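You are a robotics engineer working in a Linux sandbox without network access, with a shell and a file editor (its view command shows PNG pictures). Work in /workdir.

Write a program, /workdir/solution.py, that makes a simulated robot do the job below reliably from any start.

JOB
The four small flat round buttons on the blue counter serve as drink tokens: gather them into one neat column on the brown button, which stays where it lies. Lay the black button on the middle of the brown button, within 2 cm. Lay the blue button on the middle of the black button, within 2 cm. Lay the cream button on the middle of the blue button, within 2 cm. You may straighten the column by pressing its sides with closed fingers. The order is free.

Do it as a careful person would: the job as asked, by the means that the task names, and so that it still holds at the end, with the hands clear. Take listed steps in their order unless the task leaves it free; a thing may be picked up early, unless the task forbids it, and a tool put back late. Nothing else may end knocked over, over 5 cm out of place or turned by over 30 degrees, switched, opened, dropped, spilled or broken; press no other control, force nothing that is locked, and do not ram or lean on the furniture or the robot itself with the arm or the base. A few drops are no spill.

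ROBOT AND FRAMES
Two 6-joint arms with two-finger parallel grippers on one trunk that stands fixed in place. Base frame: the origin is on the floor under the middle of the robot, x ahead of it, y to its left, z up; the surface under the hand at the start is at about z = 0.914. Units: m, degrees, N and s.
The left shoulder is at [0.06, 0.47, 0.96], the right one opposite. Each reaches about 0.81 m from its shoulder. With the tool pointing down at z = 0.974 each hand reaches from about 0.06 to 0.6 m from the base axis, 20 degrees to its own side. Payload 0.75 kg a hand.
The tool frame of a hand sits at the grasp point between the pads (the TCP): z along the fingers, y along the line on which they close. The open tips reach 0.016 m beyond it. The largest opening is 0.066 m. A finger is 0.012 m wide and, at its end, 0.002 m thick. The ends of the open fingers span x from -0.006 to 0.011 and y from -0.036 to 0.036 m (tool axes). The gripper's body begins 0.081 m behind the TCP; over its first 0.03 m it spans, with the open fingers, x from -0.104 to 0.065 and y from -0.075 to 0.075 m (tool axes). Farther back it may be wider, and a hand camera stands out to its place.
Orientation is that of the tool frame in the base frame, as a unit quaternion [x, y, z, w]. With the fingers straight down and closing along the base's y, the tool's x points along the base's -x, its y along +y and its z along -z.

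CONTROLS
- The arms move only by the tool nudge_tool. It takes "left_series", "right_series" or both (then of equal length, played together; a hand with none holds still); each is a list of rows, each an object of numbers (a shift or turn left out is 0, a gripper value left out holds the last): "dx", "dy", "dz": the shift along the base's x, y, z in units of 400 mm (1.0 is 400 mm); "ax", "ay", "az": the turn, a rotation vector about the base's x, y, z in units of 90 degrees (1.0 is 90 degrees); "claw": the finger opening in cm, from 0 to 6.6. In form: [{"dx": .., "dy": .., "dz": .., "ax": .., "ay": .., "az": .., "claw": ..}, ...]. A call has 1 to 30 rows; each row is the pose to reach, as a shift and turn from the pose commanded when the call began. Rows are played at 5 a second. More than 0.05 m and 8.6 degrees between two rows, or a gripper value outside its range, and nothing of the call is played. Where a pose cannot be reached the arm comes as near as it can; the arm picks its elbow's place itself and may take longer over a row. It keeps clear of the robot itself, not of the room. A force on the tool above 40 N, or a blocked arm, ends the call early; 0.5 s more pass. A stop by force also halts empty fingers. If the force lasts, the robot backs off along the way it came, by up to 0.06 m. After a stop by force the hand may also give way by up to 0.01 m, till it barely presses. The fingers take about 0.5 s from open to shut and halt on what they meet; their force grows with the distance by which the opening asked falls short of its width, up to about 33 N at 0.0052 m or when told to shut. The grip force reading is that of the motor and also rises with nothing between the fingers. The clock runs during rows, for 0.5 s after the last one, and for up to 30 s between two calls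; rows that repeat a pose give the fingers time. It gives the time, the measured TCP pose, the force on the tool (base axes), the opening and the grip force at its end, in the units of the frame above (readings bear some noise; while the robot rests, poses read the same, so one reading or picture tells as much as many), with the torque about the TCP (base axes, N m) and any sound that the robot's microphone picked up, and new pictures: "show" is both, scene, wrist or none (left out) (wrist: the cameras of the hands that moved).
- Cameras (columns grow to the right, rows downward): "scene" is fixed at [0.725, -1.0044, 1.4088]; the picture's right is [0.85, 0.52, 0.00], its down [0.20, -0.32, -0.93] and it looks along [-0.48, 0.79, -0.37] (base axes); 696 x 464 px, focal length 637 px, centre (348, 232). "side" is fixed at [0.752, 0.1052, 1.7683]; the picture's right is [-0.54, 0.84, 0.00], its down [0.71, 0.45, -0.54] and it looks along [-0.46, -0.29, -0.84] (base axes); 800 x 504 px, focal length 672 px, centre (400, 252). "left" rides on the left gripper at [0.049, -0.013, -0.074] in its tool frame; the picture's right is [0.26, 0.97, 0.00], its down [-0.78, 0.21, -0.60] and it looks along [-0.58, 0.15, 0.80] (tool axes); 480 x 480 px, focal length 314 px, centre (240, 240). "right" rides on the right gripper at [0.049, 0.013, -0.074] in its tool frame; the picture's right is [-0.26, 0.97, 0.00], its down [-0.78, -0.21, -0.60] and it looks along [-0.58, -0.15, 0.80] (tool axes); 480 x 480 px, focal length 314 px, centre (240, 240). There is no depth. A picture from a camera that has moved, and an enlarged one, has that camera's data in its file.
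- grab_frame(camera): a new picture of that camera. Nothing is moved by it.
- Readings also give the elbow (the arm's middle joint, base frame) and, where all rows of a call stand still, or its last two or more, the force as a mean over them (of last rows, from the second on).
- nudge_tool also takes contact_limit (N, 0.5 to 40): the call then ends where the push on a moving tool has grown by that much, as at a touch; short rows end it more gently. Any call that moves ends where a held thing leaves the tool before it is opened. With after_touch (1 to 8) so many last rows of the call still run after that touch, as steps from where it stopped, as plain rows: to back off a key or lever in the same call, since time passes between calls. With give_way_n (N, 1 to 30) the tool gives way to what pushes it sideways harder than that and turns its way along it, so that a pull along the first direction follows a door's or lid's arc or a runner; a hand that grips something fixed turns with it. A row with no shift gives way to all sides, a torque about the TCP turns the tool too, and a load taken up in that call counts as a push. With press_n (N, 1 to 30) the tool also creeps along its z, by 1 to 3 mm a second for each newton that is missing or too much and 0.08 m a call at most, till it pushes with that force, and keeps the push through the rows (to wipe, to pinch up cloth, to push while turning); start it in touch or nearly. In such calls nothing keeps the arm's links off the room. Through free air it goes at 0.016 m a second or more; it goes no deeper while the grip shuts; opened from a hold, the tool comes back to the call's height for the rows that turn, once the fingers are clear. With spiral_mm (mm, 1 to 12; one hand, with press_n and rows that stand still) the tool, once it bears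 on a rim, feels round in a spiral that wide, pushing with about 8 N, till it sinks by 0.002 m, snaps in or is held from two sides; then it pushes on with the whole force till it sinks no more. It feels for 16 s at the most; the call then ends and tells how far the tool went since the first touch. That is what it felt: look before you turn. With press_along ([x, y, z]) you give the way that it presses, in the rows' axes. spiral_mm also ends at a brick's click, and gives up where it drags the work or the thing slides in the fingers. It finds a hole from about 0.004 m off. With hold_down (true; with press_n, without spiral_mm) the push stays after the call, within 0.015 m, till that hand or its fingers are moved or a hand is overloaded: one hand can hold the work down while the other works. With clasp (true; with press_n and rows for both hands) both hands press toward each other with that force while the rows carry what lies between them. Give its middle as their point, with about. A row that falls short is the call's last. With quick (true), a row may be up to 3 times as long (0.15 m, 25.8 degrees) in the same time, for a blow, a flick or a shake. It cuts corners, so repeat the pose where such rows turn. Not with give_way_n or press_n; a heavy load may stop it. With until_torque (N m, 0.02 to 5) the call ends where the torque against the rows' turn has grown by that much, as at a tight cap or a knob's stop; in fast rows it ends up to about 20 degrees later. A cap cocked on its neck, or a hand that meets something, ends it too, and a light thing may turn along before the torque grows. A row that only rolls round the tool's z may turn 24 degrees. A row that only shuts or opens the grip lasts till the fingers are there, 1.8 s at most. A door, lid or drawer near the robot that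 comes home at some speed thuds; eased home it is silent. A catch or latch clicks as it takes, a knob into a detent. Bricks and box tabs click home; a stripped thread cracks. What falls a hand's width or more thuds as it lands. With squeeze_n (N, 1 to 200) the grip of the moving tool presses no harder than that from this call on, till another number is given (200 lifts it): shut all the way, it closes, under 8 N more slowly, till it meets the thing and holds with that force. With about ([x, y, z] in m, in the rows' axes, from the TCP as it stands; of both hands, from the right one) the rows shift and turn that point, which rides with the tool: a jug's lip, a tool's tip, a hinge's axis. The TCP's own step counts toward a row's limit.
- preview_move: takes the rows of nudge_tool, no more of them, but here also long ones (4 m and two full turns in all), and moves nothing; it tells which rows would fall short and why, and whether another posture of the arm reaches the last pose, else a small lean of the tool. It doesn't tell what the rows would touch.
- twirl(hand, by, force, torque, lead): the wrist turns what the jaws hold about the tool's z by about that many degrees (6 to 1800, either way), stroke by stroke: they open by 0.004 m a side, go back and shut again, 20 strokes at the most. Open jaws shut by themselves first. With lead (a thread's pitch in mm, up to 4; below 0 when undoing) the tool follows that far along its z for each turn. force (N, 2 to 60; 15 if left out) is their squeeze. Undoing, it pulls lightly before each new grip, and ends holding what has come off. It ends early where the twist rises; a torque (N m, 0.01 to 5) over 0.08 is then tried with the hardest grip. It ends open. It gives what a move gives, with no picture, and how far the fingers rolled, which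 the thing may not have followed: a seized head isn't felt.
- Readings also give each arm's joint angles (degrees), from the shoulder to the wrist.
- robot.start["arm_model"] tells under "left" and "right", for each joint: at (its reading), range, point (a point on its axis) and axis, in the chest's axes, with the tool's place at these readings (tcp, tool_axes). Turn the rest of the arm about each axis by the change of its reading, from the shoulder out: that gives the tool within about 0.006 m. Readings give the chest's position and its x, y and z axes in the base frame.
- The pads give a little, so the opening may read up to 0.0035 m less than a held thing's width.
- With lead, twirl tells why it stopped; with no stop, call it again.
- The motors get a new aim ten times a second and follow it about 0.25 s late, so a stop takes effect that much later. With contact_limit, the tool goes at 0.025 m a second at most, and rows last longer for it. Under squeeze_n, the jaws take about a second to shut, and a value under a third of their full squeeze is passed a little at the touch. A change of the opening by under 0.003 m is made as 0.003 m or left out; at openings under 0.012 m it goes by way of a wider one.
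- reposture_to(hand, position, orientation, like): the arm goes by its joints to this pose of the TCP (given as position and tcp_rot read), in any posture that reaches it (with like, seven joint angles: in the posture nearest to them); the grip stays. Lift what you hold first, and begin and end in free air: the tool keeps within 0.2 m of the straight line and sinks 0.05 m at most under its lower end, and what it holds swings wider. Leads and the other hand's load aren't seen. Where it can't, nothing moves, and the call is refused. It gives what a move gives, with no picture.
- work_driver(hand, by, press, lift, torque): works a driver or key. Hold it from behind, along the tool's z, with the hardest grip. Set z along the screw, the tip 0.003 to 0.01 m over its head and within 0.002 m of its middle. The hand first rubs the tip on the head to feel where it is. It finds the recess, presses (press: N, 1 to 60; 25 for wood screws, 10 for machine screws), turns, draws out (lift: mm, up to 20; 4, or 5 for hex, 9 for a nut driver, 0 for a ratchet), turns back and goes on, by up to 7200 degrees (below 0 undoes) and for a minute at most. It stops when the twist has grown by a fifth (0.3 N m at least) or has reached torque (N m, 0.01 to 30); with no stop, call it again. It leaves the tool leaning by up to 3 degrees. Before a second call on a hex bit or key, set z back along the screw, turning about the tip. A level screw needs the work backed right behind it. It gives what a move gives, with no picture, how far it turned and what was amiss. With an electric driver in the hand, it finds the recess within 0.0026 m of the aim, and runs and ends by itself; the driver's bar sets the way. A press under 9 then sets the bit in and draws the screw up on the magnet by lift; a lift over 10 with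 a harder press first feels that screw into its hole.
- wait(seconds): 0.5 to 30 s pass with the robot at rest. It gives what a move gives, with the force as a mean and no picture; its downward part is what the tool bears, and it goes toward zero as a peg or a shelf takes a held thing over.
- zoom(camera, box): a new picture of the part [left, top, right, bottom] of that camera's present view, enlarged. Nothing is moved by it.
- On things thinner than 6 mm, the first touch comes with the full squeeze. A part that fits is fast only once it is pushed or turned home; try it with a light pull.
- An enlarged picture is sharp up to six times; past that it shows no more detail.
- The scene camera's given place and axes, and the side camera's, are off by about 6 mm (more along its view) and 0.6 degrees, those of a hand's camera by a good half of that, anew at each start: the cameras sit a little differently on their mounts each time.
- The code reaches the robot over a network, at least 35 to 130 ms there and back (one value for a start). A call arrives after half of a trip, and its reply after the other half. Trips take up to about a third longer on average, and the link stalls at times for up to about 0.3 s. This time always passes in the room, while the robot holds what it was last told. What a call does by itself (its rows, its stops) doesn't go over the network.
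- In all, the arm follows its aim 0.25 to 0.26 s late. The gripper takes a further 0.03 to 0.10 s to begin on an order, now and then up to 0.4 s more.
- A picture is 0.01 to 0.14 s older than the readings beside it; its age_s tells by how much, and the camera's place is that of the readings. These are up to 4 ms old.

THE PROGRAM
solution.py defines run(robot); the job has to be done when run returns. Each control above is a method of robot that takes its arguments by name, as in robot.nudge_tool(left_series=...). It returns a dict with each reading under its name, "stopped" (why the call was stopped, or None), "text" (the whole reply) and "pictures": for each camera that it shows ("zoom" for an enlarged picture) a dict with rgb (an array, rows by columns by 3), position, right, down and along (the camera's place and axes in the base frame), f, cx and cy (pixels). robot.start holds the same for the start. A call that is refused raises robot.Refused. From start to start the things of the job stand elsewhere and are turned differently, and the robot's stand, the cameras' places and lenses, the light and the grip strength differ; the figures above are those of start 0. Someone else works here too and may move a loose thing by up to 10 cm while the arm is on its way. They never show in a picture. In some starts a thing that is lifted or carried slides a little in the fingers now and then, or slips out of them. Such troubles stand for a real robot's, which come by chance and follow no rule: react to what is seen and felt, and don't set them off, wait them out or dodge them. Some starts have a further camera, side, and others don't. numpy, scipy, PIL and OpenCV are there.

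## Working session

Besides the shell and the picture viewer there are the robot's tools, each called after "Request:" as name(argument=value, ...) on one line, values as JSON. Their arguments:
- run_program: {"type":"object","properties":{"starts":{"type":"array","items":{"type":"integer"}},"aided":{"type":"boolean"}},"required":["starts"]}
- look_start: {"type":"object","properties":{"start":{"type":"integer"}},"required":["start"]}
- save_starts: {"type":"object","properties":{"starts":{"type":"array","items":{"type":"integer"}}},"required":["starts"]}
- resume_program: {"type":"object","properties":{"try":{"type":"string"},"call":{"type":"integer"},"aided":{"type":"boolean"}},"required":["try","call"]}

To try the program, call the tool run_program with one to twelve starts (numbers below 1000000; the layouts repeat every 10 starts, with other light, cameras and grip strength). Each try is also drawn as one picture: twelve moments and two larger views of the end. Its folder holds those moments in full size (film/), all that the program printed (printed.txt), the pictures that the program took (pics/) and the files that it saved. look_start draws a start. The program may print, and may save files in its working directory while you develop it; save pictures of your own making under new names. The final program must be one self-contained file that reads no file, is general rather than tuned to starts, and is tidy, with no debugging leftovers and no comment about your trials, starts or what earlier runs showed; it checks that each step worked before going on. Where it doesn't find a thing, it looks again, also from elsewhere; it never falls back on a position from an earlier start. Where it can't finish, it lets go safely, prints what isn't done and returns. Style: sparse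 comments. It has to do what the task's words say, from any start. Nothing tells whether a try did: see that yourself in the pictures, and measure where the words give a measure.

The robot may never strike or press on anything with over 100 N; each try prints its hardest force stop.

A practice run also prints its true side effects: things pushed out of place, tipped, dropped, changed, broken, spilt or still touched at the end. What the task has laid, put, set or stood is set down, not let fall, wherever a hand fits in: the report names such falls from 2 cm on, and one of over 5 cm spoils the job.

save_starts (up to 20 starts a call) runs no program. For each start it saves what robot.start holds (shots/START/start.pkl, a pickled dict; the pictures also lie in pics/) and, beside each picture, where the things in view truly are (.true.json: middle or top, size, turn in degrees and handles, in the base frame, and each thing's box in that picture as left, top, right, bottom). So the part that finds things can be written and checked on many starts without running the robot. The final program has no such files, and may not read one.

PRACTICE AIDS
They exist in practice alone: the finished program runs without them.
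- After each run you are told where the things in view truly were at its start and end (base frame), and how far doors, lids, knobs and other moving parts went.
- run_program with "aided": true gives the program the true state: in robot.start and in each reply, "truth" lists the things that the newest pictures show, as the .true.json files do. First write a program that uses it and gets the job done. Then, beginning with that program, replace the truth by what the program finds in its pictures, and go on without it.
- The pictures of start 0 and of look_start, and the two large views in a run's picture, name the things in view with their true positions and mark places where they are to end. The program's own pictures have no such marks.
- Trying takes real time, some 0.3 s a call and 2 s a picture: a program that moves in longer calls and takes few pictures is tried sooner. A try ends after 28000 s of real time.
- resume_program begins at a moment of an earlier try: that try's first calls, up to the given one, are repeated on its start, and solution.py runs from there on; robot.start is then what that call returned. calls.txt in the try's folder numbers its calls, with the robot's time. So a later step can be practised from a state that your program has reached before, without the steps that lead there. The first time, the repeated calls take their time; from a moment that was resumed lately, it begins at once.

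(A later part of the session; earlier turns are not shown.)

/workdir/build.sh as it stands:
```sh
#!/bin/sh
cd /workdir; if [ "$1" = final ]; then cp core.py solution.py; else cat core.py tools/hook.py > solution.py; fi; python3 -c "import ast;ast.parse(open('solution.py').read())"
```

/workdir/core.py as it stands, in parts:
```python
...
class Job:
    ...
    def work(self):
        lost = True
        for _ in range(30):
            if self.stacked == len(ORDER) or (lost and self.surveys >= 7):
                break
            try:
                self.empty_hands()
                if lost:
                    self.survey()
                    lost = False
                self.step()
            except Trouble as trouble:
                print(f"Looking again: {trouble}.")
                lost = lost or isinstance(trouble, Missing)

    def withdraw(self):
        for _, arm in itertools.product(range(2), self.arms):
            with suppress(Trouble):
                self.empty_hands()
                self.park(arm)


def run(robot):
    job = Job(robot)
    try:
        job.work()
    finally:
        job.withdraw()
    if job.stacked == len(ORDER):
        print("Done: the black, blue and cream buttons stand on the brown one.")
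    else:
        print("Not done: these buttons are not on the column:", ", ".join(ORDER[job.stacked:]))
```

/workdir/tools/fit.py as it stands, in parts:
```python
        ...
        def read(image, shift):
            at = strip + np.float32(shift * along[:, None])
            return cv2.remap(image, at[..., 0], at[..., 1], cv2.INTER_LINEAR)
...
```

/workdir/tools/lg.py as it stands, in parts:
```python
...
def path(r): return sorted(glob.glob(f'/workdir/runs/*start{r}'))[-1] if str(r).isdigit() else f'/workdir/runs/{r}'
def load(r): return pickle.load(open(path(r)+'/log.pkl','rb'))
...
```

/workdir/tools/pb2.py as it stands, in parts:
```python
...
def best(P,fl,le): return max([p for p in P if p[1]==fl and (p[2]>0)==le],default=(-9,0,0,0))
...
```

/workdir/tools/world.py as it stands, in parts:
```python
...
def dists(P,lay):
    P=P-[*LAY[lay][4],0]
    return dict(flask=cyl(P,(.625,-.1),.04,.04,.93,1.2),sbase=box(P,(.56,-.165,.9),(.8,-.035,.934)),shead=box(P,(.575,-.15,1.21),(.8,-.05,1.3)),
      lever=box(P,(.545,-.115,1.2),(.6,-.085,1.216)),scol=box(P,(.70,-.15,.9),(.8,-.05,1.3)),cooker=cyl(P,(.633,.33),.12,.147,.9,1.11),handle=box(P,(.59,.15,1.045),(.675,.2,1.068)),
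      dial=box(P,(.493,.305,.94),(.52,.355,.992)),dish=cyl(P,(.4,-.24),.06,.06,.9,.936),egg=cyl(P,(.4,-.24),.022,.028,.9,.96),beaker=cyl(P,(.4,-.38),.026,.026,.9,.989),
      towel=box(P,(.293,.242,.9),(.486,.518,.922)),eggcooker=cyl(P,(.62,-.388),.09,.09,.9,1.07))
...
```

Request:
run_program(starts=[42,47,49,50,51,52])

```text
start 42: the program ran to its end; ended at 351 s after 176 calls; force stops 0; side effects: none; picture: runs/013_start42/film.png
truly, at the start (base frame, m): coat button middle [0.417, -0.065, 0.916], turned 77.0 degrees; coat button middle [0.388, 0.065, 0.916], turned -16.0 degrees; coat button middle [0.463, 0.137, 0.916], turned 102.0 degrees; coat button middle [0.479, 0.004, 0.916], turned -156.0 degrees; cup of popcorn kernels middle [0.4, -0.79, 0.949], turned 90.0 degrees; snack bowl middle [0.39, -0.6, 0.94], turned 90.0 degrees; big popcorn bowl middle [0.462, -0.98, 0.974], turned 90.0 degrees; tea towel middle [0.391, 0.38, 0.917], its own corners [[0.486, 0.518, 0.915], [0.48, 0.519, 0.917], [0.48, 0.509, 0.918], [0.483, 0.507, 0.919]], 27% lying open; slow cooker heat dial middle [0.503, 0.33, 0.966], turned to 210.0 degrees (shut 210.0, open 0.0); small measuring beaker middle [0.4, -0.38, 0.952], turned 90.0 degrees; tub drawer middle [0.513, -0.655, 0.76], slid to 0.0 (shut 0.0, open 0.4); egg middle [0.669, -0.651, 0.948], turned -161.0 degrees; egg middle [0.703, -0.657, 0.981], turned -42.0 degrees; egg middle [0.702, -0.68, 0.949], turned 89.0 degrees; cereal bowl middle [0.7, -0.65, 0.948], turned 90.0 degrees; egg middle [0.7, -0.618, 0.954], turned -33.0 degrees
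truly, at the end (base frame, m): coat button middle [0.387, 0.064, 0.92], turned 85.0 degrees; coat button middle [0.388, 0.065, 0.916], turned -16.0 degrees; coat button middle [0.386, 0.064, 0.924], turned 120.0 degrees; coat button middle [0.386, 0.066, 0.928], turned -158.0 degrees; small measuring beaker middle [0.4, -0.38, 0.952], turned 90.0 degrees; tea towel middle [0.391, 0.38, 0.917], its own corners [[0.486, 0.518, 0.915], [0.48, 0.519, 0.917], [0.48, 0.509, 0.918], [0.483, 0.507, 0.919]], 27% lying open; slow cooker heat dial middle [0.503, 0.33, 0.966], turned to 210.0 degrees (shut 210.0, open 0.0); snack bowl middle [0.39, -0.6, 0.94], turned 90.0 degrees; egg middle [0.4, -0.24, 0.939], turned 90.0 degrees; egg dish middle [0.4, -0.24, 0.925], turned 90.0 degrees; egg cooker start button middle [0.533, -0.388, 0.936], slid to -0.0 (shut 0.0, open 0.002); egg cooker lid middle [0.618, -0.4, 1.045], turned to -0.0 degrees (shut 0.0, open 100.0); slow cooker lid middle [0.633, 0.33, 1.119], turned -90.0 degrees; slow cooker middle [0.633, 0.33, 1.004], turned -90.0 degrees; egg cooker middle [0.626, -0.4, 0.956], turned -90.0 degrees; cup of popcorn kernels middle [0.4, -0.79, 0.949], turned 90.0 degrees
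truly, parts that move: slow cooker heat dial turns from 210 (shut) to 0 (open) degrees: 210 at the start, 210 to 210 on the way, 210 at the end; tub drawer slides from 0 (shut) to 400 (open) mm: 0 at the start, 0 to 0 on the way, 0 at the end; egg cooker start button slides from 0 (shut) to 2 (open) mm: -0 at the start, -0 to -0 on the way, -0 at the end; egg cooker lid turns from 0 (shut) to 100 (open) degrees: -0 at the start, -0 to -0 on the way, -0 at the end; soda maker sealing collar slides from 0 (shut) to 8 (open) mm: 0 at the start, 0 to 0 on the way, 0 at the end; soda maker gas button slides from 0 (shut) to 11 (open) mm: -0 at the start, -0 to -0 on the way, -0 at the end; canning drawer slides from 0 (shut) to 400 (open) mm: 0 at the start, 0 to 0 on the way, 0 at the end; linen top drawer slides from 0 (shut) to 400 (open) mm: -0 at the start, -0 to -0 on the way, -0 at the end
Done: the black, blue and cream buttons stand on the brown one.
calls 177 cpu 107

start 47: the program ran to its end; ended at 417 s after 170 calls; force stops 0; side effects: none; picture: runs/013_start47/film.png
truly, at the start (base frame, m): coat button middle [0.5, -0.26, 0.916], turned -25.0 degrees; coat button middle [0.315, -0.144, 0.916], turned -11.0 degrees; coat button middle [0.406, -0.001, 0.916], turned -126.0 degrees; coat button middle [0.576, -0.171, 0.916], turned 18.0 degrees; tea towel middle [0.391, 0.18, 0.917], its own corners [[0.486, 0.318, 0.915], [0.48, 0.319, 0.917], [0.48, 0.309, 0.918], [0.483, 0.307, 0.919]], 27% lying open; slow cooker heat dial middle [0.503, 0.13, 0.966], turned to 210.0 degrees (shut 210.0, open 0.0); egg middle [0.4, -0.44, 0.939], turned 90.0 degrees; egg dish middle [0.4, -0.44, 0.925], turned 90.0 degrees; soda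 maker sealing collar middle [0.613, -0.3, 1.208], slid to 0.0 (shut 0.0, open 0.008); slow cooker lid middle [0.633, 0.13, 1.119], turned -90.0 degrees; slow cooker middle [0.633, 0.13, 1.004], turned -90.0 degrees; soda flask middle [0.625, -0.3, 1.063], turned 90.0 degrees; linen top drawer middle [0.513, 0.111, 0.76], slid to -0.0 (shut 0.0, open 0.4); soda maker gas button middle [0.65, -0.3, 1.313], slid to -0.0 (shut 0.0, open 0.011); small measuring beaker middle [0.4, -0.58, 0.952], turned 90.0 degrees
truly, at the end (base frame, m): coat button middle [0.315, -0.144, 0.92], turned -1.0 degrees; coat button middle [0.315, -0.144, 0.916], turned -11.0 degrees; coat button middle [0.312, -0.145, 0.924], turned -103.0 degrees; coat button middle [0.312, -0.146, 0.928], turned 72.0 degrees; egg middle [0.4, -0.44, 0.939], turned 90.0 degrees; egg dish middle [0.4, -0.44, 0.925], turned 90.0 degrees; small measuring beaker middle [0.4, -0.58, 0.952], turned 90.0 degrees; tea towel middle [0.391, 0.18, 0.917], its own corners [[0.486, 0.318, 0.915], [0.48, 0.319, 0.917], [0.48, 0.309, 0.918], [0.483, 0.307, 0.919]], 27% lying open; egg cooker start button middle [0.533, -0.588, 0.936], slid to -0.0 (shut 0.0, open 0.002); soda maker sealing collar middle [0.613, -0.3, 1.208], slid to 0.0 (shut 0.0, open 0.008); soda flask middle [0.625, -0.3, 1.063], turned 90.0 degrees; egg cooker lid middle [0.618, -0.6, 1.045], turned to -0.0 degrees (shut 0.0, open 100.0); slow cooker heat dial middle [0.503, 0.13, 0.966], turned to 210.0 degrees (shut 210.0, open 0.0); egg cooker middle [0.626, -0.6, 0.956], turned -90.0 degrees; soda maker gas button middle [0.65, -0.3, 1.313], slid to -0.0 (shut 0.0, open 0.011); canning drawer middle [0.513, -0.372, 0.76], slid to 0.0 (shut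 0.0, open 0.4)
truly, parts that move: slow cooker heat dial turns from 210 (shut) to 0 (open) degrees: 210 at the start, 210 to 210 on the way, 210 at the end; soda maker sealing collar slides from 0 (shut) to 8 (open) mm: 0 at the start, 0 to 0 on the way, 0 at the end; linen top drawer slides from 0 (shut) to 400 (open) mm: -0 at the start, -0 to -0 on the way, -0 at the end; soda maker gas button slides from 0 (shut) to 11 (open) mm: -0 at the start, -0 to -0 on the way, -0 at the end; egg cooker start button slides from 0 (shut) to 2 (open) mm: -0 at the start, -0 to -0 on the way, -0 at the end; egg cooker lid turns from 0 (shut) to 100 (open) degrees: -0 at the start, -0 to -0 on the way, -0 at the end; canning drawer slides from 0 (shut) to 400 (open) mm: 0 at the start, 0 to 0 on the way, 0 at the end; linen middle drawer slides from 0 (shut) to 400 (open) mm: -0 at the start, -0 to -0 on the way, -0 at the end
Done: the black, blue and cream buttons stand on the brown one.
calls 171 cpu 184

start 49: the program ran to its end; ended at 337 s after 159 calls; force stops 0; side effects: none; picture: runs/013_start49/film.png
truly, at the start (base frame, m): coat button middle [0.496, -0.177, 0.916], turned -56.0 degrees; coat button middle [0.448, 0.046, 0.916], turned 71.0 degrees; coat button middle [0.507, 0.134, 0.916], turned -46.0 degrees; coat button middle [0.542, -0.125, 0.916], turned 74.0 degrees; snack bowl middle [0.44, -0.65, 0.94], turned 90.0 degrees; cup of popcorn kernels middle [0.45, -0.84, 0.949], turned 90.0 degrees; tea towel middle [0.441, 0.33, 0.917], its own corners [[0.536, 0.468, 0.915], [0.53, 0.469, 0.917], [0.53, 0.459, 0.918], [0.533, 0.457, 0.919]], 27% lying open; small measuring beaker middle [0.45, -0.43, 0.952], turned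 90.0 degrees; slow cooker heat dial middle [0.553, 0.28, 0.966], turned to 210.0 degrees (shut 210.0, open 0.0); big popcorn bowl middle [0.512, -1.03, 0.974], turned 90.0 degrees; tub drawer middle [0.563, -0.705, 0.76], slid to 0.0 (shut 0.0, open 0.4); egg cooker start button middle [0.583, -0.438, 0.936], slid to -0.0 (shut 0.0, open 0.002); egg middle [0.719, -0.701, 0.948], turned -161.0 degrees; egg middle [0.753, -0.707, 0.981], turned -42.0 degrees; egg middle [0.752, -0.73, 0.949], turned 89.0 degrees; cereal bowl middle [0.75, -0.7, 0.948], turned 90.0 degrees
truly, at the end (base frame, m): coat button middle [0.449, 0.044, 0.92], turned 27.0 degrees; coat button middle [0.447, 0.045, 0.916], turned 71.0 degrees; coat button middle [0.448, 0.044, 0.924], turned -70.0 degrees; coat button middle [0.447, 0.043, 0.928], turned 119.0 degrees; small measuring beaker middle [0.45, -0.43, 0.952], turned 90.0 degrees; tea towel middle [0.441, 0.33, 0.917], its own corners [[0.536, 0.468, 0.915], [0.53, 0.469, 0.917], [0.53, 0.459, 0.918], [0.533, 0.457, 0.919]], 27% lying open; egg middle [0.45, -0.29, 0.939], turned 90.0 degrees; egg dish middle [0.45, -0.29, 0.925], turned 90.0 degrees; snack bowl middle [0.44, -0.65, 0.94], turned 90.0 degrees; slow cooker heat dial middle [0.553, 0.28, 0.966], turned to 210.0 degrees (shut 210.0, open 0.0); egg cooker start button middle [0.583, -0.438, 0.936], slid to -0.0 (shut 0.0, open 0.002); egg cooker lid middle [0.668, -0.45, 1.045], turned to -0.0 degrees (shut 0.0, open 100.0); slow cooker lid middle [0.683, 0.28, 1.119], turned -90.0 degrees; egg cooker middle [0.676, -0.45, 0.956], turned -90.0 degrees
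truly, parts that move: slow cooker heat dial turns from 210 (shut) to 0 (open) degrees: 210 at the start, 210 to 210 on the way, 210 at the end; tub drawer slides from 0 (shut) to 400 (open) mm: 0 at the start, 0 to 0 on the way, 0 at the end; egg cooker start button slides from 0 (shut) to 2 (open) mm: -0 at the start, -0 to -0 on the way, -0 at the end; egg cooker lid turns from 0 (shut) to 100 (open) degrees: -0 at the start, -0 to -0 on the way, -0 at the end; soda maker sealing collar slides from 0 (shut) to 8 (open) mm: 0 at the start, 0 to 0 on the way, 0 at the end; linen top drawer slides from 0 (shut) to 400 (open) mm: -0 at the start, -0 to -0 on the way, -0 at the end; canning drawer slides from 0 (shut) to 400 (open) mm: 0 at the start, 0 to 0 on the way, 0 at the end; soda maker gas button slides from 0 (shut) to 11 (open) mm: -0 at the start, -0 to -0 on the way, -0 at the end
Done: the black, blue and cream buttons stand on the brown one.
calls 160 cpu 104

start 50: the program ran to its end; ended at 401 s after 172 calls; force stops 0; side effects: none; picture: runs/013_start50/film.png
truly, at the start (base frame, m): coat button middle [0.445, -0.058, 0.916], turned 11.0 degrees; coat button middle [0.339, -0.034, 0.916], turned -119.0 degrees; coat button middle [0.426, 0.152, 0.916], turned -105.0 degrees; coat button middle [0.476, 0.028, 0.916], turned -112.0 degrees; egg middle [0.4, -0.24, 0.939], turned 90.0 degrees; egg dish middle [0.4, -0.24, 0.925], turned 90.0 degrees; slow cooker heat dial middle [0.503, 0.33, 0.966], turned to 210.0 degrees (shut 210.0, open 0.0); tea towel middle [0.391, 0.38, 0.917], its own corners [[0.486, 0.518, 0.915], [0.48, 0.519, 0.917], [0.48, 0.509, 0.918], [0.483, 0.507, 0.919]], 27% lying open; small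 measuring beaker middle [0.4, -0.38, 0.952], turned 90.0 degrees; soda flask middle [0.625, -0.1, 1.063], turned 90.0 degrees; slow cooker lid middle [0.633, 0.33, 1.119], turned -90.0 degrees; slow cooker middle [0.633, 0.33, 1.004], turned -90.0 degrees; soda maker sealing collar middle [0.613, -0.1, 1.208], slid to 0.0 (shut 0.0, open 0.008); linen top drawer middle [0.513, 0.311, 0.76], slid to -0.0 (shut 0.0, open 0.4); canning drawer middle [0.513, -0.172, 0.76], slid to 0.0 (shut 0.0, open 0.4)
truly, at the end (base frame, m): coat button middle [0.338, -0.034, 0.92], turned -7.0 degrees; coat button middle [0.339, -0.034, 0.916], turned -119.0 degrees; coat button middle [0.338, -0.033, 0.924], turned -127.0 degrees; coat button middle [0.339, -0.034, 0.928], turned -126.0 degrees; small measuring beaker middle [0.4, -0.38, 0.952], turned 90.0 degrees; tea towel middle [0.391, 0.38, 0.917], its own corners [[0.486, 0.518, 0.915], [0.48, 0.519, 0.917], [0.48, 0.509, 0.918], [0.483, 0.507, 0.919]], 27% lying open; snack bowl middle [0.39, -0.6, 0.94], turned 90.0 degrees; egg middle [0.4, -0.24, 0.939], turned 90.0 degrees; egg dish middle [0.4, -0.24, 0.925], turned 90.0 degrees; egg cooker start button middle [0.533, -0.388, 0.936], slid to -0.0 (shut 0.0, open 0.002); egg cooker lid middle [0.618, -0.4, 1.045], turned to -0.0 degrees (shut 0.0, open 100.0); slow cooker lid middle [0.633, 0.33, 1.119], turned -90.0 degrees; egg cooker middle [0.626, -0.4, 0.956], turned -90.0 degrees; slow cooker middle [0.633, 0.33, 1.004], turned -90.0 degrees; cup of popcorn kernels middle [0.4, -0.79, 0.949], turned 90.0 degrees
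truly, parts that move: slow cooker heat dial turns from 210 (shut) to 0 (open) degrees: 210 at the start, 210 to 210 on the way, 210 at the end; soda maker sealing collar slides from 0 (shut) to 8 (open) mm: 0 at the start, 0 to 0 on the way, 0 at the end; linen top drawer slides from 0 (shut) to 400 (open) mm: -0 at the start, -0 to -0 on the way, -0 at the end; canning drawer slides from 0 (shut) to 400 (open) mm: 0 at the start, 0 to 0 on the way, 0 at the end; soda maker gas button slides from 0 (shut) to 11 (open) mm: -0 at the start, -0 to -0 on the way, -0 at the end; egg cooker lid turns from 0 (shut) to 100 (open) degrees: -0 at the start, -0 to -0 on the way, -0 at the end; egg cooker start button slides from 0 (shut) to 2 (open) mm: -0 at the start, -0 to -0 on the way, -0 at the end
Done: the black, blue and cream buttons stand on the brown one.
calls 173 cpu 161

start 51: the program ran to its end; ended at 336 s after 161 calls; force stops 0; side effects: none; picture: runs/013_start51/film.png
truly, at the start (base frame, m): coat button middle [0.422, -0.067, 0.916], turned 115.0 degrees; coat button middle [0.328, 0.046, 0.916], turned -85.0 degrees; coat button middle [0.406, 0.182, 0.916], turned 112.0 degrees; coat button middle [0.482, 0.074, 0.916], turned -122.0 degrees; egg middle [0.4, -0.24, 0.939], turned 90.0 degrees; egg dish middle [0.4, -0.24, 0.925], turned 90.0 degrees; slow cooker heat dial middle [0.503, 0.33, 0.966], turned to 210.0 degrees (shut 210.0, open 0.0); tea towel middle [0.391, 0.38, 0.917], its own corners [[0.485, 0.518, 0.915], [0.48, 0.519, 0.917], [0.48, 0.509, 0.918], [0.483, 0.508, 0.919]], 27% lying open; soda flask middle [0.625, -0.1, 1.063], turned 90.0 degrees; small measuring beaker middle [0.4, -0.38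, 0.952], turned 90.0 degrees; soda maker sealing collar middle [0.613, -0.1, 1.208], slid to 0.0 (shut 0.0, open 0.008); slow cooker lid middle [0.633, 0.33, 1.119], turned -90.0 degrees; slow cooker middle [0.633, 0.33, 1.004], turned -90.0 degrees; canning drawer middle [0.513, -0.172, 0.76], slid to 0.0 (shut 0.0, open 0.4); egg cooker start button middle [0.533, -0.388, 0.936], slid to -0.0 (shut 0.0, open 0.002); soda maker middle [0.68, -0.1, 1.104], turned -90.0 degrees
truly, at the end (base frame, m): coat button middle [0.328, 0.046, 0.92], turned 130.0 degrees; coat button middle [0.328, 0.046, 0.916], turned -85.0 degrees; coat button middle [0.327, 0.047, 0.924], turned 115.0 degrees; coat button middle [0.326, 0.047, 0.928], turned -134.0 degrees; small measuring beaker middle [0.4, -0.38, 0.952], turned 90.0 degrees; tea towel middle [0.391, 0.38, 0.917], its own corners [[0.485, 0.518, 0.915], [0.48, 0.519, 0.917], [0.48, 0.509, 0.918], [0.483, 0.508, 0.919]], 27% lying open; egg middle [0.4, -0.24, 0.939], turned 90.0 degrees; snack bowl middle [0.39, -0.6, 0.94], turned 90.0 degrees; egg dish middle [0.4, -0.24, 0.925], turned 90.0 degrees; egg cooker start button middle [0.533, -0.388, 0.936], slid to -0.0 (shut 0.0, open 0.002); egg cooker lid middle [0.618, -0.4, 1.045], turned to -0.0 degrees (shut 0.0, open 100.0); slow cooker lid middle [0.633, 0.33, 1.119], turned -90.0 degrees; egg cooker middle [0.626, -0.4, 0.956], turned -90.0 degrees; slow cooker middle [0.633, 0.33, 1.004], turned -90.0 degrees; cup of popcorn kernels middle [0.4, -0.79, 0.949], turned 90.0 degrees
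truly, parts that move: slow cooker heat dial turns from 210 (shut) to 0 (open) degrees: 210 at the start, 210 to 210 on the way, 210 at the end; soda maker sealing collar slides from 0 (shut) to 8 (open) mm: 0 at the start, 0 to 0 on the way, 0 at the end; canning drawer slides from 0 (shut) to 400 (open) mm: 0 at the start, 0 to 0 on the way, 0 at the end; egg cooker start button slides from 0 (shut) to 2 (open) mm: -0 at the start, -0 to -0 on the way, -0 at the end; soda maker gas button slides from 0 (shut) to 11 (open) mm: -0 at the start, -0 to -0 on the way, -0 at the end; egg cooker lid turns from 0 (shut) to 100 (open) degrees: -0 at the start, -0 to -0 on the way, -0 at the end; linen top drawer slides from 0 (shut) to 400 (open) mm: -0 at the start, -0 to -0 on the way, -0 at the end
Done: the black, blue and cream buttons stand on the brown one.
calls 162 cpu 122

start 52: the program ran to its end; ended at 392 s after 154 calls; force stops 0; side effects: none; picture: runs/013_start52/film.png
truly, at the start (base frame, m): coat button middle [0.417, -0.065, 0.916], turned 77.0 degrees; coat button middle [0.388, 0.065, 0.916], turned -16.0 degrees; coat button middle [0.463, 0.137, 0.916], turned 102.0 degrees; coat button middle [0.479, 0.004, 0.916], turned -156.0 degrees; slow cooker heat dial middle [0.503, 0.33, 0.966], turned to 210.0 degrees (shut 210.0, open 0.0); tea towel middle [0.391, 0.38, 0.917], its own corners [[0.486, 0.518, 0.915], [0.48, 0.519, 0.917], [0.48, 0.509, 0.918], [0.483, 0.507, 0.919]], 27% lying open; egg middle [0.4, -0.24, 0.939], turned 90.0 degrees; egg dish middle [0.4, -0.24, 0.925], turned 90.0 degrees; slow cooker lid middle [0.633, 0.33, 1.119], turned -90.0 degrees; slow cooker middle [0.633, 0.33, 1.004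], turned -90.0 degrees; small measuring beaker middle [0.4, -0.38, 0.952], turned 90.0 degrees; soda maker sealing collar middle [0.613, -0.1, 1.208], slid to 0.0 (shut 0.0, open 0.008); soda flask middle [0.625, -0.1, 1.063], turned 90.0 degrees; linen top drawer middle [0.513, 0.311, 0.76], slid to -0.0 (shut 0.0, open 0.4); canning drawer middle [0.513, -0.172, 0.76], slid to 0.0 (shut 0.0, open 0.4); soda maker middle [0.68, -0.1, 1.104], turned -90.0 degrees
truly, at the end (base frame, m): coat button middle [0.389, 0.066, 0.92], turned 66.0 degrees; coat button middle [0.388, 0.065, 0.916], turned -16.0 degrees; coat button middle [0.389, 0.066, 0.924], turned 49.0 degrees; coat button middle [0.389, 0.068, 0.928], turned -141.0 degrees; small measuring beaker middle [0.4, -0.38, 0.952], turned 90.0 degrees; tea towel middle [0.391, 0.38, 0.917], its own corners [[0.486, 0.518, 0.915], [0.48, 0.519, 0.917], [0.48, 0.509, 0.918], [0.483, 0.507, 0.919]], 27% lying open; snack bowl middle [0.39, -0.6, 0.94], turned 90.0 degrees; egg middle [0.4, -0.24, 0.939], turned 90.0 degrees; slow cooker heat dial middle [0.503, 0.33, 0.966], turned to 210.0 degrees (shut 210.0, open 0.0); egg dish middle [0.4, -0.24, 0.925], turned 90.0 degrees; egg cooker start button middle [0.533, -0.388, 0.936], slid to -0.0 (shut 0.0, open 0.002); egg cooker lid middle [0.618, -0.4, 1.045], turned to -0.0 degrees (shut 0.0, open 100.0); slow cooker lid middle [0.633, 0.33, 1.119], turned -90.0 degrees; egg cooker middle [0.626, -0.4, 0.956], turned -90.0 degrees; slow cooker middle [0.633, 0.33, 1.004], turned -90.0 degrees
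truly, parts that move: slow cooker heat dial turns from 210 (shut) to 0 (open) degrees: 210 at the start, 210 to 210 on the way, 210 at the end; soda maker sealing collar slides from 0 (shut) to 8 (open) mm: 0 at the start, 0 to 0 on the way, 0 at the end; linen top drawer slides from 0 (shut) to 400 (open) mm: -0 at the start, -0 to -0 on the way, -0 at the end; canning drawer slides from 0 (shut) to 400 (open) mm: 0 at the start, 0 to 0 on the way, 0 at the end; egg cooker lid turns from 0 (shut) to 100 (open) degrees: -0 at the start, -0 to -0 on the way, -0 at the end; egg cooker start button slides from 0 (shut) to 2 (open) mm: -0 at the start, -0 to -0 on the way, -0 at the end
Done: the black, blue and cream buttons stand on the brown one.
calls 155 cpu 173
```

```bash
cd /workdir; cat tools/world.py | head -50; python3 tools/tab.py 13 | cut -c1-170
```

```text
import numpy as np
# true layouts, for offline checks only: black, brown, blue, cream, (dx,dy) of the furniture
LAY={0:((.445,-.058),(.339,-.034),(.426,.152),(.476,.028),(0,0)),1:((.422,-.067),(.328,.046),(.406,.182),(.482,.074),(0,0)),
2:((.417,-.065),(.388,.065),(.463,.137),(.479,.004),(0,0)),3:((.45,-.135),(.312,.023),(.438,.106),(.468,.004),(0,0)),
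4:((.456,.003),(.422,.12),(.481,.231),(.576,.122),(0,.1)),5:((.465,-.097),(.397,-.028),(.456,.102),(.489,-.022),(0,-.1)),
6:((.47,-.008),(.375,.033),(.463,.157),(.553,.089),(0,0)),7:((.5,-.26),(.315,-.144),(.406,-.001),(.576,-.171),(0,-.2)),
8:((.427,.002),(.38,.178),(.479,.197),(.516,.103),(0,.1)),9:((.496,-.177),(.448,.046),(.507,.134),(.542,-.125),(.05,-.05))}
NAMES=('black','brown','blue','cream')
def box(P,lo,hi): return np.linalg.norm(np.maximum(0,np.maximum(np.array(lo)-P,P-np.array(hi))),axis=-1)
def cyl(P,c,rx,ry,z0,z1):
    d=P[...,:2]-c; n=np.linalg.norm(d,axis=-1); k=np.linalg.norm(d/[rx,ry],axis=-1)
    return np.hypot(np.maximum(0,n*(1-1/k)),np.maximum(0,np.maximum(z0-P[...,2],P[...,2]-z1)))
def dists(P,lay):
    P=P-[*LAY[lay][4],0]
    return dict(flask=cyl(P,(.625,-.1),.04,.04,.93,1.2),sbase=box(P,(.56,-.165,.9),(.8,-.035,.934)),shead=box(P,(.575,-.15,1.21),(.8,-.05,1.3)),
      lever=box(P,(.545,-.115,1.2),(.6,-.085,1.216)),scol=box(P,(.70,-.15,.9),(.8,-.05,1.3)),cooker=cyl(P,(.633,.33),.12,.147,.9,1.11),handle=box(P,(.59,.15,1.045),(.675,.2,1.068)),
      dial=box(P,(.493,.305,.94),(.52,.355,.992)),dish=cyl(P,(.4,-.24),.06,.06,.9,.936),egg=cyl(P,(.4,-.24),.022,.028,.9,.96),beaker=cyl(P,(.4,-.38),.026,.026,.9,.989),
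      towel=box(P,(.293,.242,.9),(.486,.518,.922)),eggcooker=cyl(P,(.62,-.388),.09,.09,.9,1.07))
def grid(lo,hi,s=0.01): return np.stack(np.meshgrid(*[np.linspace(a,b,int(np.ceil((b-a)/s))+1) for a,b in zip(lo,hi)]),-1).reshape(-1,3)
HAND=np.vstack([grid((-.03,-.078,-.11),(.035,.078,-.07)),grid((-.107,-.022,-.135),(-.03,.022,-.095)),grid((.03,-.03,-.1),(.065,.03,-.07)),grid((-.035,-.04,-.235),(.035,.04,-.11)),
  grid((-.028,-.062,-.07),(.028,.062,-.045)),grid((-.015,-.04,-.045),(.02,.04,-.015)),grid((-.003,-.025,-.015),(.01,.025,.01))])
013_start42 []
   r black lean 30 pinch n4 z1.1 w0.0235 | lay n14 gap 4.4 top 25 [2.2,-0.0,-2.6]t0/0.89 shift ahead -1.0 side 0.5 z 3.5
   l blue  lean 20 pinch n4 z-0.3 w0.0235 | lay n8 gap 2.7 top 34 [2.6,0.5,-1.0]t0/1.05 shift ahead -0.8 side -0.3 z 3.9
   l cream lean 35 pinch n4 z0.7 w0.0238 | lay n7 gap 3.5 top 40 [0.7,0.2,-0.5]t0/1.11 shift ahead -2.0 side 1.1 z 4.4
   Fmax 27
013_start47 []
   r black lean 25 pinch n3 z1.5 w0.0253 | lay n5 gap 4.9 top 35 [2.2,0.3,-2.2]t-4/1.04 shift ahead 0.0 side 0.8 z 4.0
   r blue  lean 20 pinch n7 z-0.3 w0.0234 | lay n6 gap 7.4 top 43 [1.9,0.3,-2.4]t4/0.74 [4.5,-0.1,-4.4]t0/0.62 shift ahead -2.6 side 1.3 z 4.8
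   r cream lean 30 pinch n5 z1.0 w0.0234 | lay n7 gap 3.2 top 47 [2.4,0.1,-1.3]t0/0.74 shift ahead -1.4 side -0.2 z 4.9
   Fmax 20
013_start49 []
   r black lean 30 pinch n3 z1.0 w0.0237 | lay n8 gap 4.1 top 27 [3.6,-0.5,-2.2]t0/1.06 shift ahead -0.7 side -1.3 z 4.3
   l blue  lean 20 pinch n4 z0.5 w0.0237 | lay n5 gap 2.4 top 33 [0.6,0.8,-1.1]t0/0.97 shift ahead -0.5 side -1.2 z 4.8
   r cream lean 35 pinch n3 z0.5 w0.0237 | lay n4 gap 3.0 top 37 [3.6,-0.3,-1.4]t0/1.12 shift ahead -1.8 side 0.1 z 4.0
   Fmax 32
013_start50 []
   r black lean 20 pinch n3 z0.7 w0.0237 | lay n8 gap 3.7 top 28 [2.6,-0.1,-2.2]t0/0.79 shift ahead -1.4 side 0.4 z 4.3
   l blue  lean 25 pinch n3 z1.0 w0.0237 | lay n7 gap 1.8 top 30 [2.5,0.4,-1.8]t0/0.86 shift ahead -0.9 side 0.4 z 4.2
   l cream lean 20 pinch n3 z2.0 w0.0239 | lay n11 gap 4.9 top 35 [1.8,0.5,-1.3]t0/0.83 shift ahead 0.1 side 0.5 z 5.1
   Fmax 27
013_start51 []
   r black lean 20 pinch n4 z-0.2 w0.0235 | lay n7 gap 3.6 top 30 [1.5,-0.3,-1.7]t0/0.89 [1.6,0.2,-1.2]t0/0.67 shift ahead -0.4 side -0.5 z 4.0
   l blue  lean 20 pinch n3 z-0.2 w0.0235 | lay n8 gap 2.8 top 32 [4.4,0.8,-1.4]t0/0.91 [3.9,0.2,-1.0]t0/0.73 shift ahead -1.9 side 0.3 z 4.5
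   l cream lean 20 pinch n3 z1.1 w0.0248 | lay n6 gap 2.6 top 43 [1.6,0.8,-1.0]t0/0.87 shift ahead -1.9 side -1.7 z 4.2
   Fmax 20
013_start52 []
   l black lean 30 pinch n3 z2.8 w0.0235 | lay n6 gap 3.6 top 32 [5.3,-0.1,-3.3]t0/0.88 [4.6,0.1,-2.7]t0/0.69 shift ahead -1.1 side 1.1 z 5.0
   l blue  lean 20 pinch n5 z0.8 w0.0236 | lay n5 gap 3.0 top 34 [0.7,0.0,-1.1]t0/0.74 shift ahead -0.4 side -0.0 z 4.5
   l cream lean 25 pinch n3 z0.8 w0.0249 | lay n6 gap 4.7 top 41 [0.8,-0.0,-1.4]t0/0.68 shift ahead -2.0 side 1.1 z 5.2
   Fmax 20
```

View /workdir/runs/013_start47/film.png

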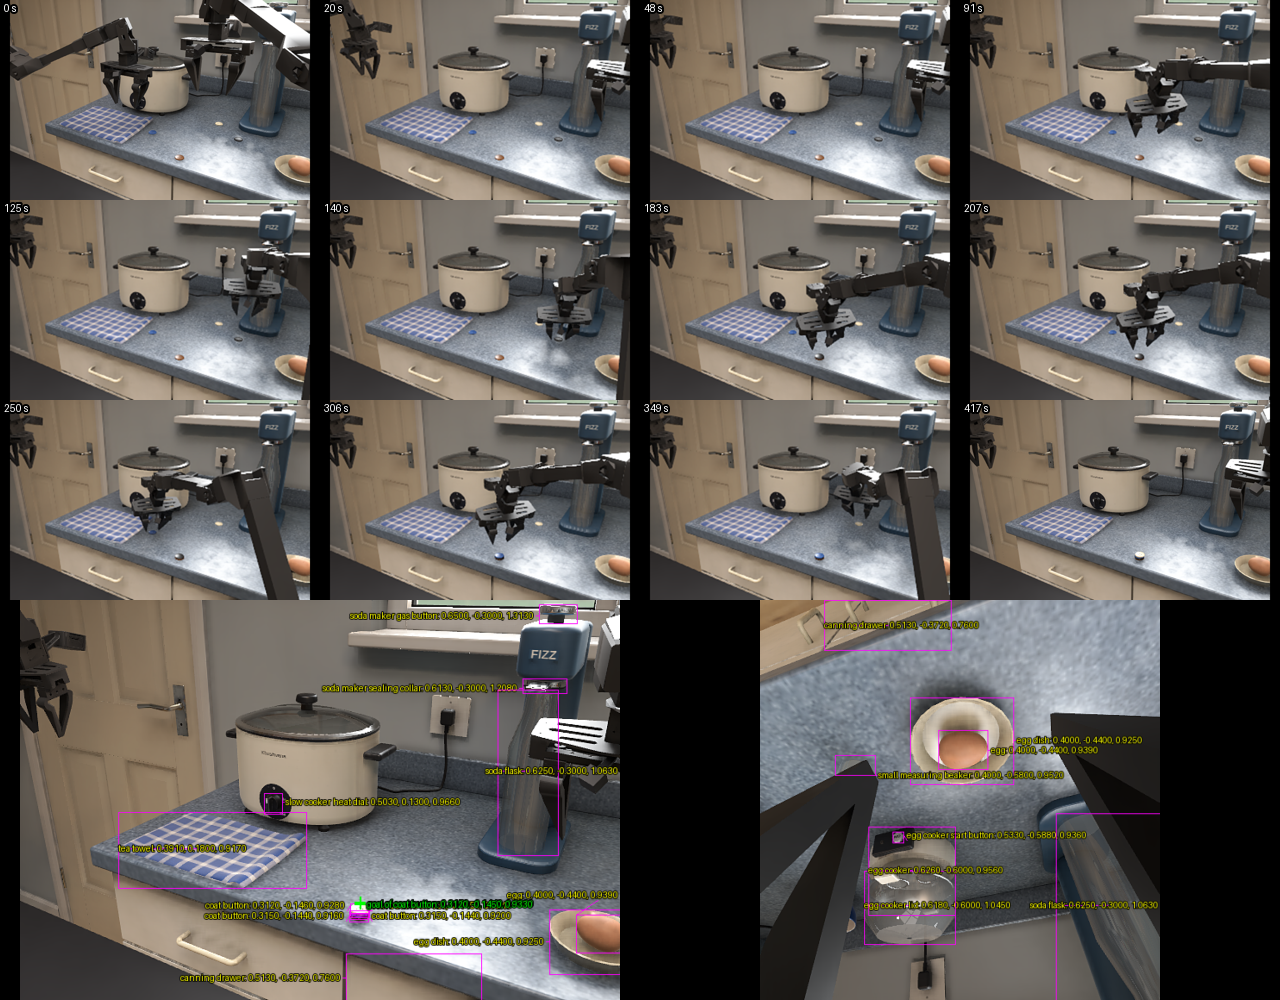

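```bash
cd /workdir; cat > tools/clr.py <<'EOF'
import sys,glob,pickle,numpy as np; sys.path.insert(0,'/workdir/tools'); sys.path.insert(0,'/workdir')
import world; from scipy.spatial.transform import Rotation as R, Slerp
class U(pickle.Unpickler):
    def find_class(s,m,n): return (lambda *a:a) if n in('Pose','Hold','Site') else super().find_class(m,n)
for d in sorted(sum([glob.glob(f'/workdir/runs/{int(r):03d}_*') for r in sys.argv[1:]],[])):
    L,_=U(open(d+'/log.pkl','rb')).load(); lay=int(d.split('start')[1])%10; best={}; prev=L[0][2]
    for i,(n,k,o) in enumerate(L):
        if n!='nudge_tool': continue
        s='left' if 'left_series' in k else 'right'
        sl=Slerp([0,1],R.from_quat([prev[s+'_tcp_rot'],o[s+'_tcp_rot']])); a,b=np.array(prev[s+'_position']),np.array(o[s+'_position'])
        for f in np.linspace(0,1,2+int(np.linalg.norm(a-b)/.03))[1:]:
            for nm,v in world.dists(a+(b-a)*f+sl(f).apply(world.HAND),lay).items():
                if v.min()<best.get(nm,(9,))[0]: best[nm]=(v.min(),i)
        prev=o
    print(d[-11:],[(n,int(v*1000),i) for n,(v,i) in sorted(best.items(),key=lambda e:e[1])[:3]])
EOF
timeout 560 python3 tools/clr.py 7 8 9 13
```

```text
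007_start32 [('cooker', 58, 93), ('towel', 61, 101), ('handle', 66, 100)]
007_start37 [('towel', 13, 93), ('lever', 23, 44), ('flask', 29, 46)]
007_start39 [('egg', 19, 58), ('dish', 21, 58), ('towel', 26, 97)]
008_start40 [('towel', 46, 98), ('dish', 53, 57), ('lever', 59, 45)]
008_start41 [('towel', 21, 97), ('dish', 47, 56), ('handle', 52, 135)]
008_start43 [('dish', 14, 56), ('egg', 17, 58), ('lever', 56, 45)]
008_start44 [('sbase', 25, 205), ('flask', 38, 207), ('handle', 38, 196)]
008_start45 [('towel', 29, 97), ('cooker', 56, 88), ('sbase', 58, 57)]
008_start46 [('handle', 38, 143), ('towel', 40, 105), ('cooker', 42, 145)]
008_start48 [('flask', 48, 137), ('sbase', 52, 135), ('dish', 55, 58)]
009_start44 [('sbase', 26, 168), ('handle', 41, 170), ('flask', 47, 170)]
009_start45 [('towel', 27, 90), ('sbase', 56, 57), ('flask', 60, 58)]
009_start46 [('handle', 39, 154), ('cooker', 42, 150), ('towel', 46, 106)]
013_start42 [('dish', 26, 58), ('egg', 42, 58), ('handle', 60, 110)]
013_start47 [('towel', 14, 104), ('lever', 23, 46), ('sbase', 34, 144)]
013_start49 [('towel', 27, 102), ('dish', 31, 59), ('cooker', 38, 104)]
013_start50 [('towel', 41, 102), ('lever', 52, 47), ('dish', 55, 57)]
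013_start51 [('towel', 20, 99), ('dish', 46, 57), ('handle', 52, 141)]
013_start52 [('handle', 56, 96), ('towel', 63, 98), ('sbase', 67, 134)]
```

```bash
cd /workdir; python3 - <<'EOF'
s=open('core.py').read()
def rep(a,b,n=1):
    global s
    assert s.count(a)==n,(a,s.count(a)); s=s.replace(a,b)
rep('''            except Trouble as trouble:
                print(f"Looking again: {trouble}.")
''','''            except (Trouble, ValueError, cv2.error) as trouble:
                print(f"Looking again: {trouble}.")
''')
rep('''    try:
        job.work()
    finally:
        job.withdraw()
''','''    try:
        job.work()
    except Exception as error:
        print(f"Giving up: {error!r}.")
    job.withdraw()
''')
open('core.py','w').write(s)
import ast
t=ast.parse(s); names={n.id for n in ast.walk(t) if isinstance(n,ast.Name) and isinstance(n.ctx,ast.Load)}|{n.attr for n in ast.walk(t) if isinstance(n,ast.Attribute) and isinstance(n.ctx,ast.Load)}
defs={n.name for n in ast.walk(t) if isinstance(n,(ast.FunctionDef,ast.ClassDef))}|{n.id for n in ast.walk(t) if isinstance(n,ast.Name) and isinstance(n.ctx,ast.Store)}|{a.asname or a.name for n in ast.walk(t) if isinstance(n,(ast.Import,ast.ImportFrom)) for a in n.names}|{n.attr for n in ast.walk(t) if isinstance(n,ast.Attribute) and isinstance(n.ctx,ast.Store)}
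print('unused',defs-names)
EOF
grep -n "#" core.py; awk 'length>120' core.py; ./build.sh final; cmp core.py solution.py; wc -l solution.py
```

```text
unused {'_', 'run', '__init__'}
14:# Direction of a face's contrast with the counter, in the plane of (redder, brighter).
19:# The fingertips' edge that is lowest when the hand leans, in the tool frame.
23:# Light, since a hard squeeze would shoot a slipping button across the counter.
25:# Left under the fingertips at release: if they bear on the button below, they drag it as they open.
29:# How far a joint's command has to lead it before friction lets it move.
481:        # What a lift misses is friction; what other moves miss is mostly sag, which the next one has to make up.
482:        # A wide miss means that the pose was out of reach and has not been commanded at all.
855 solution.py
```

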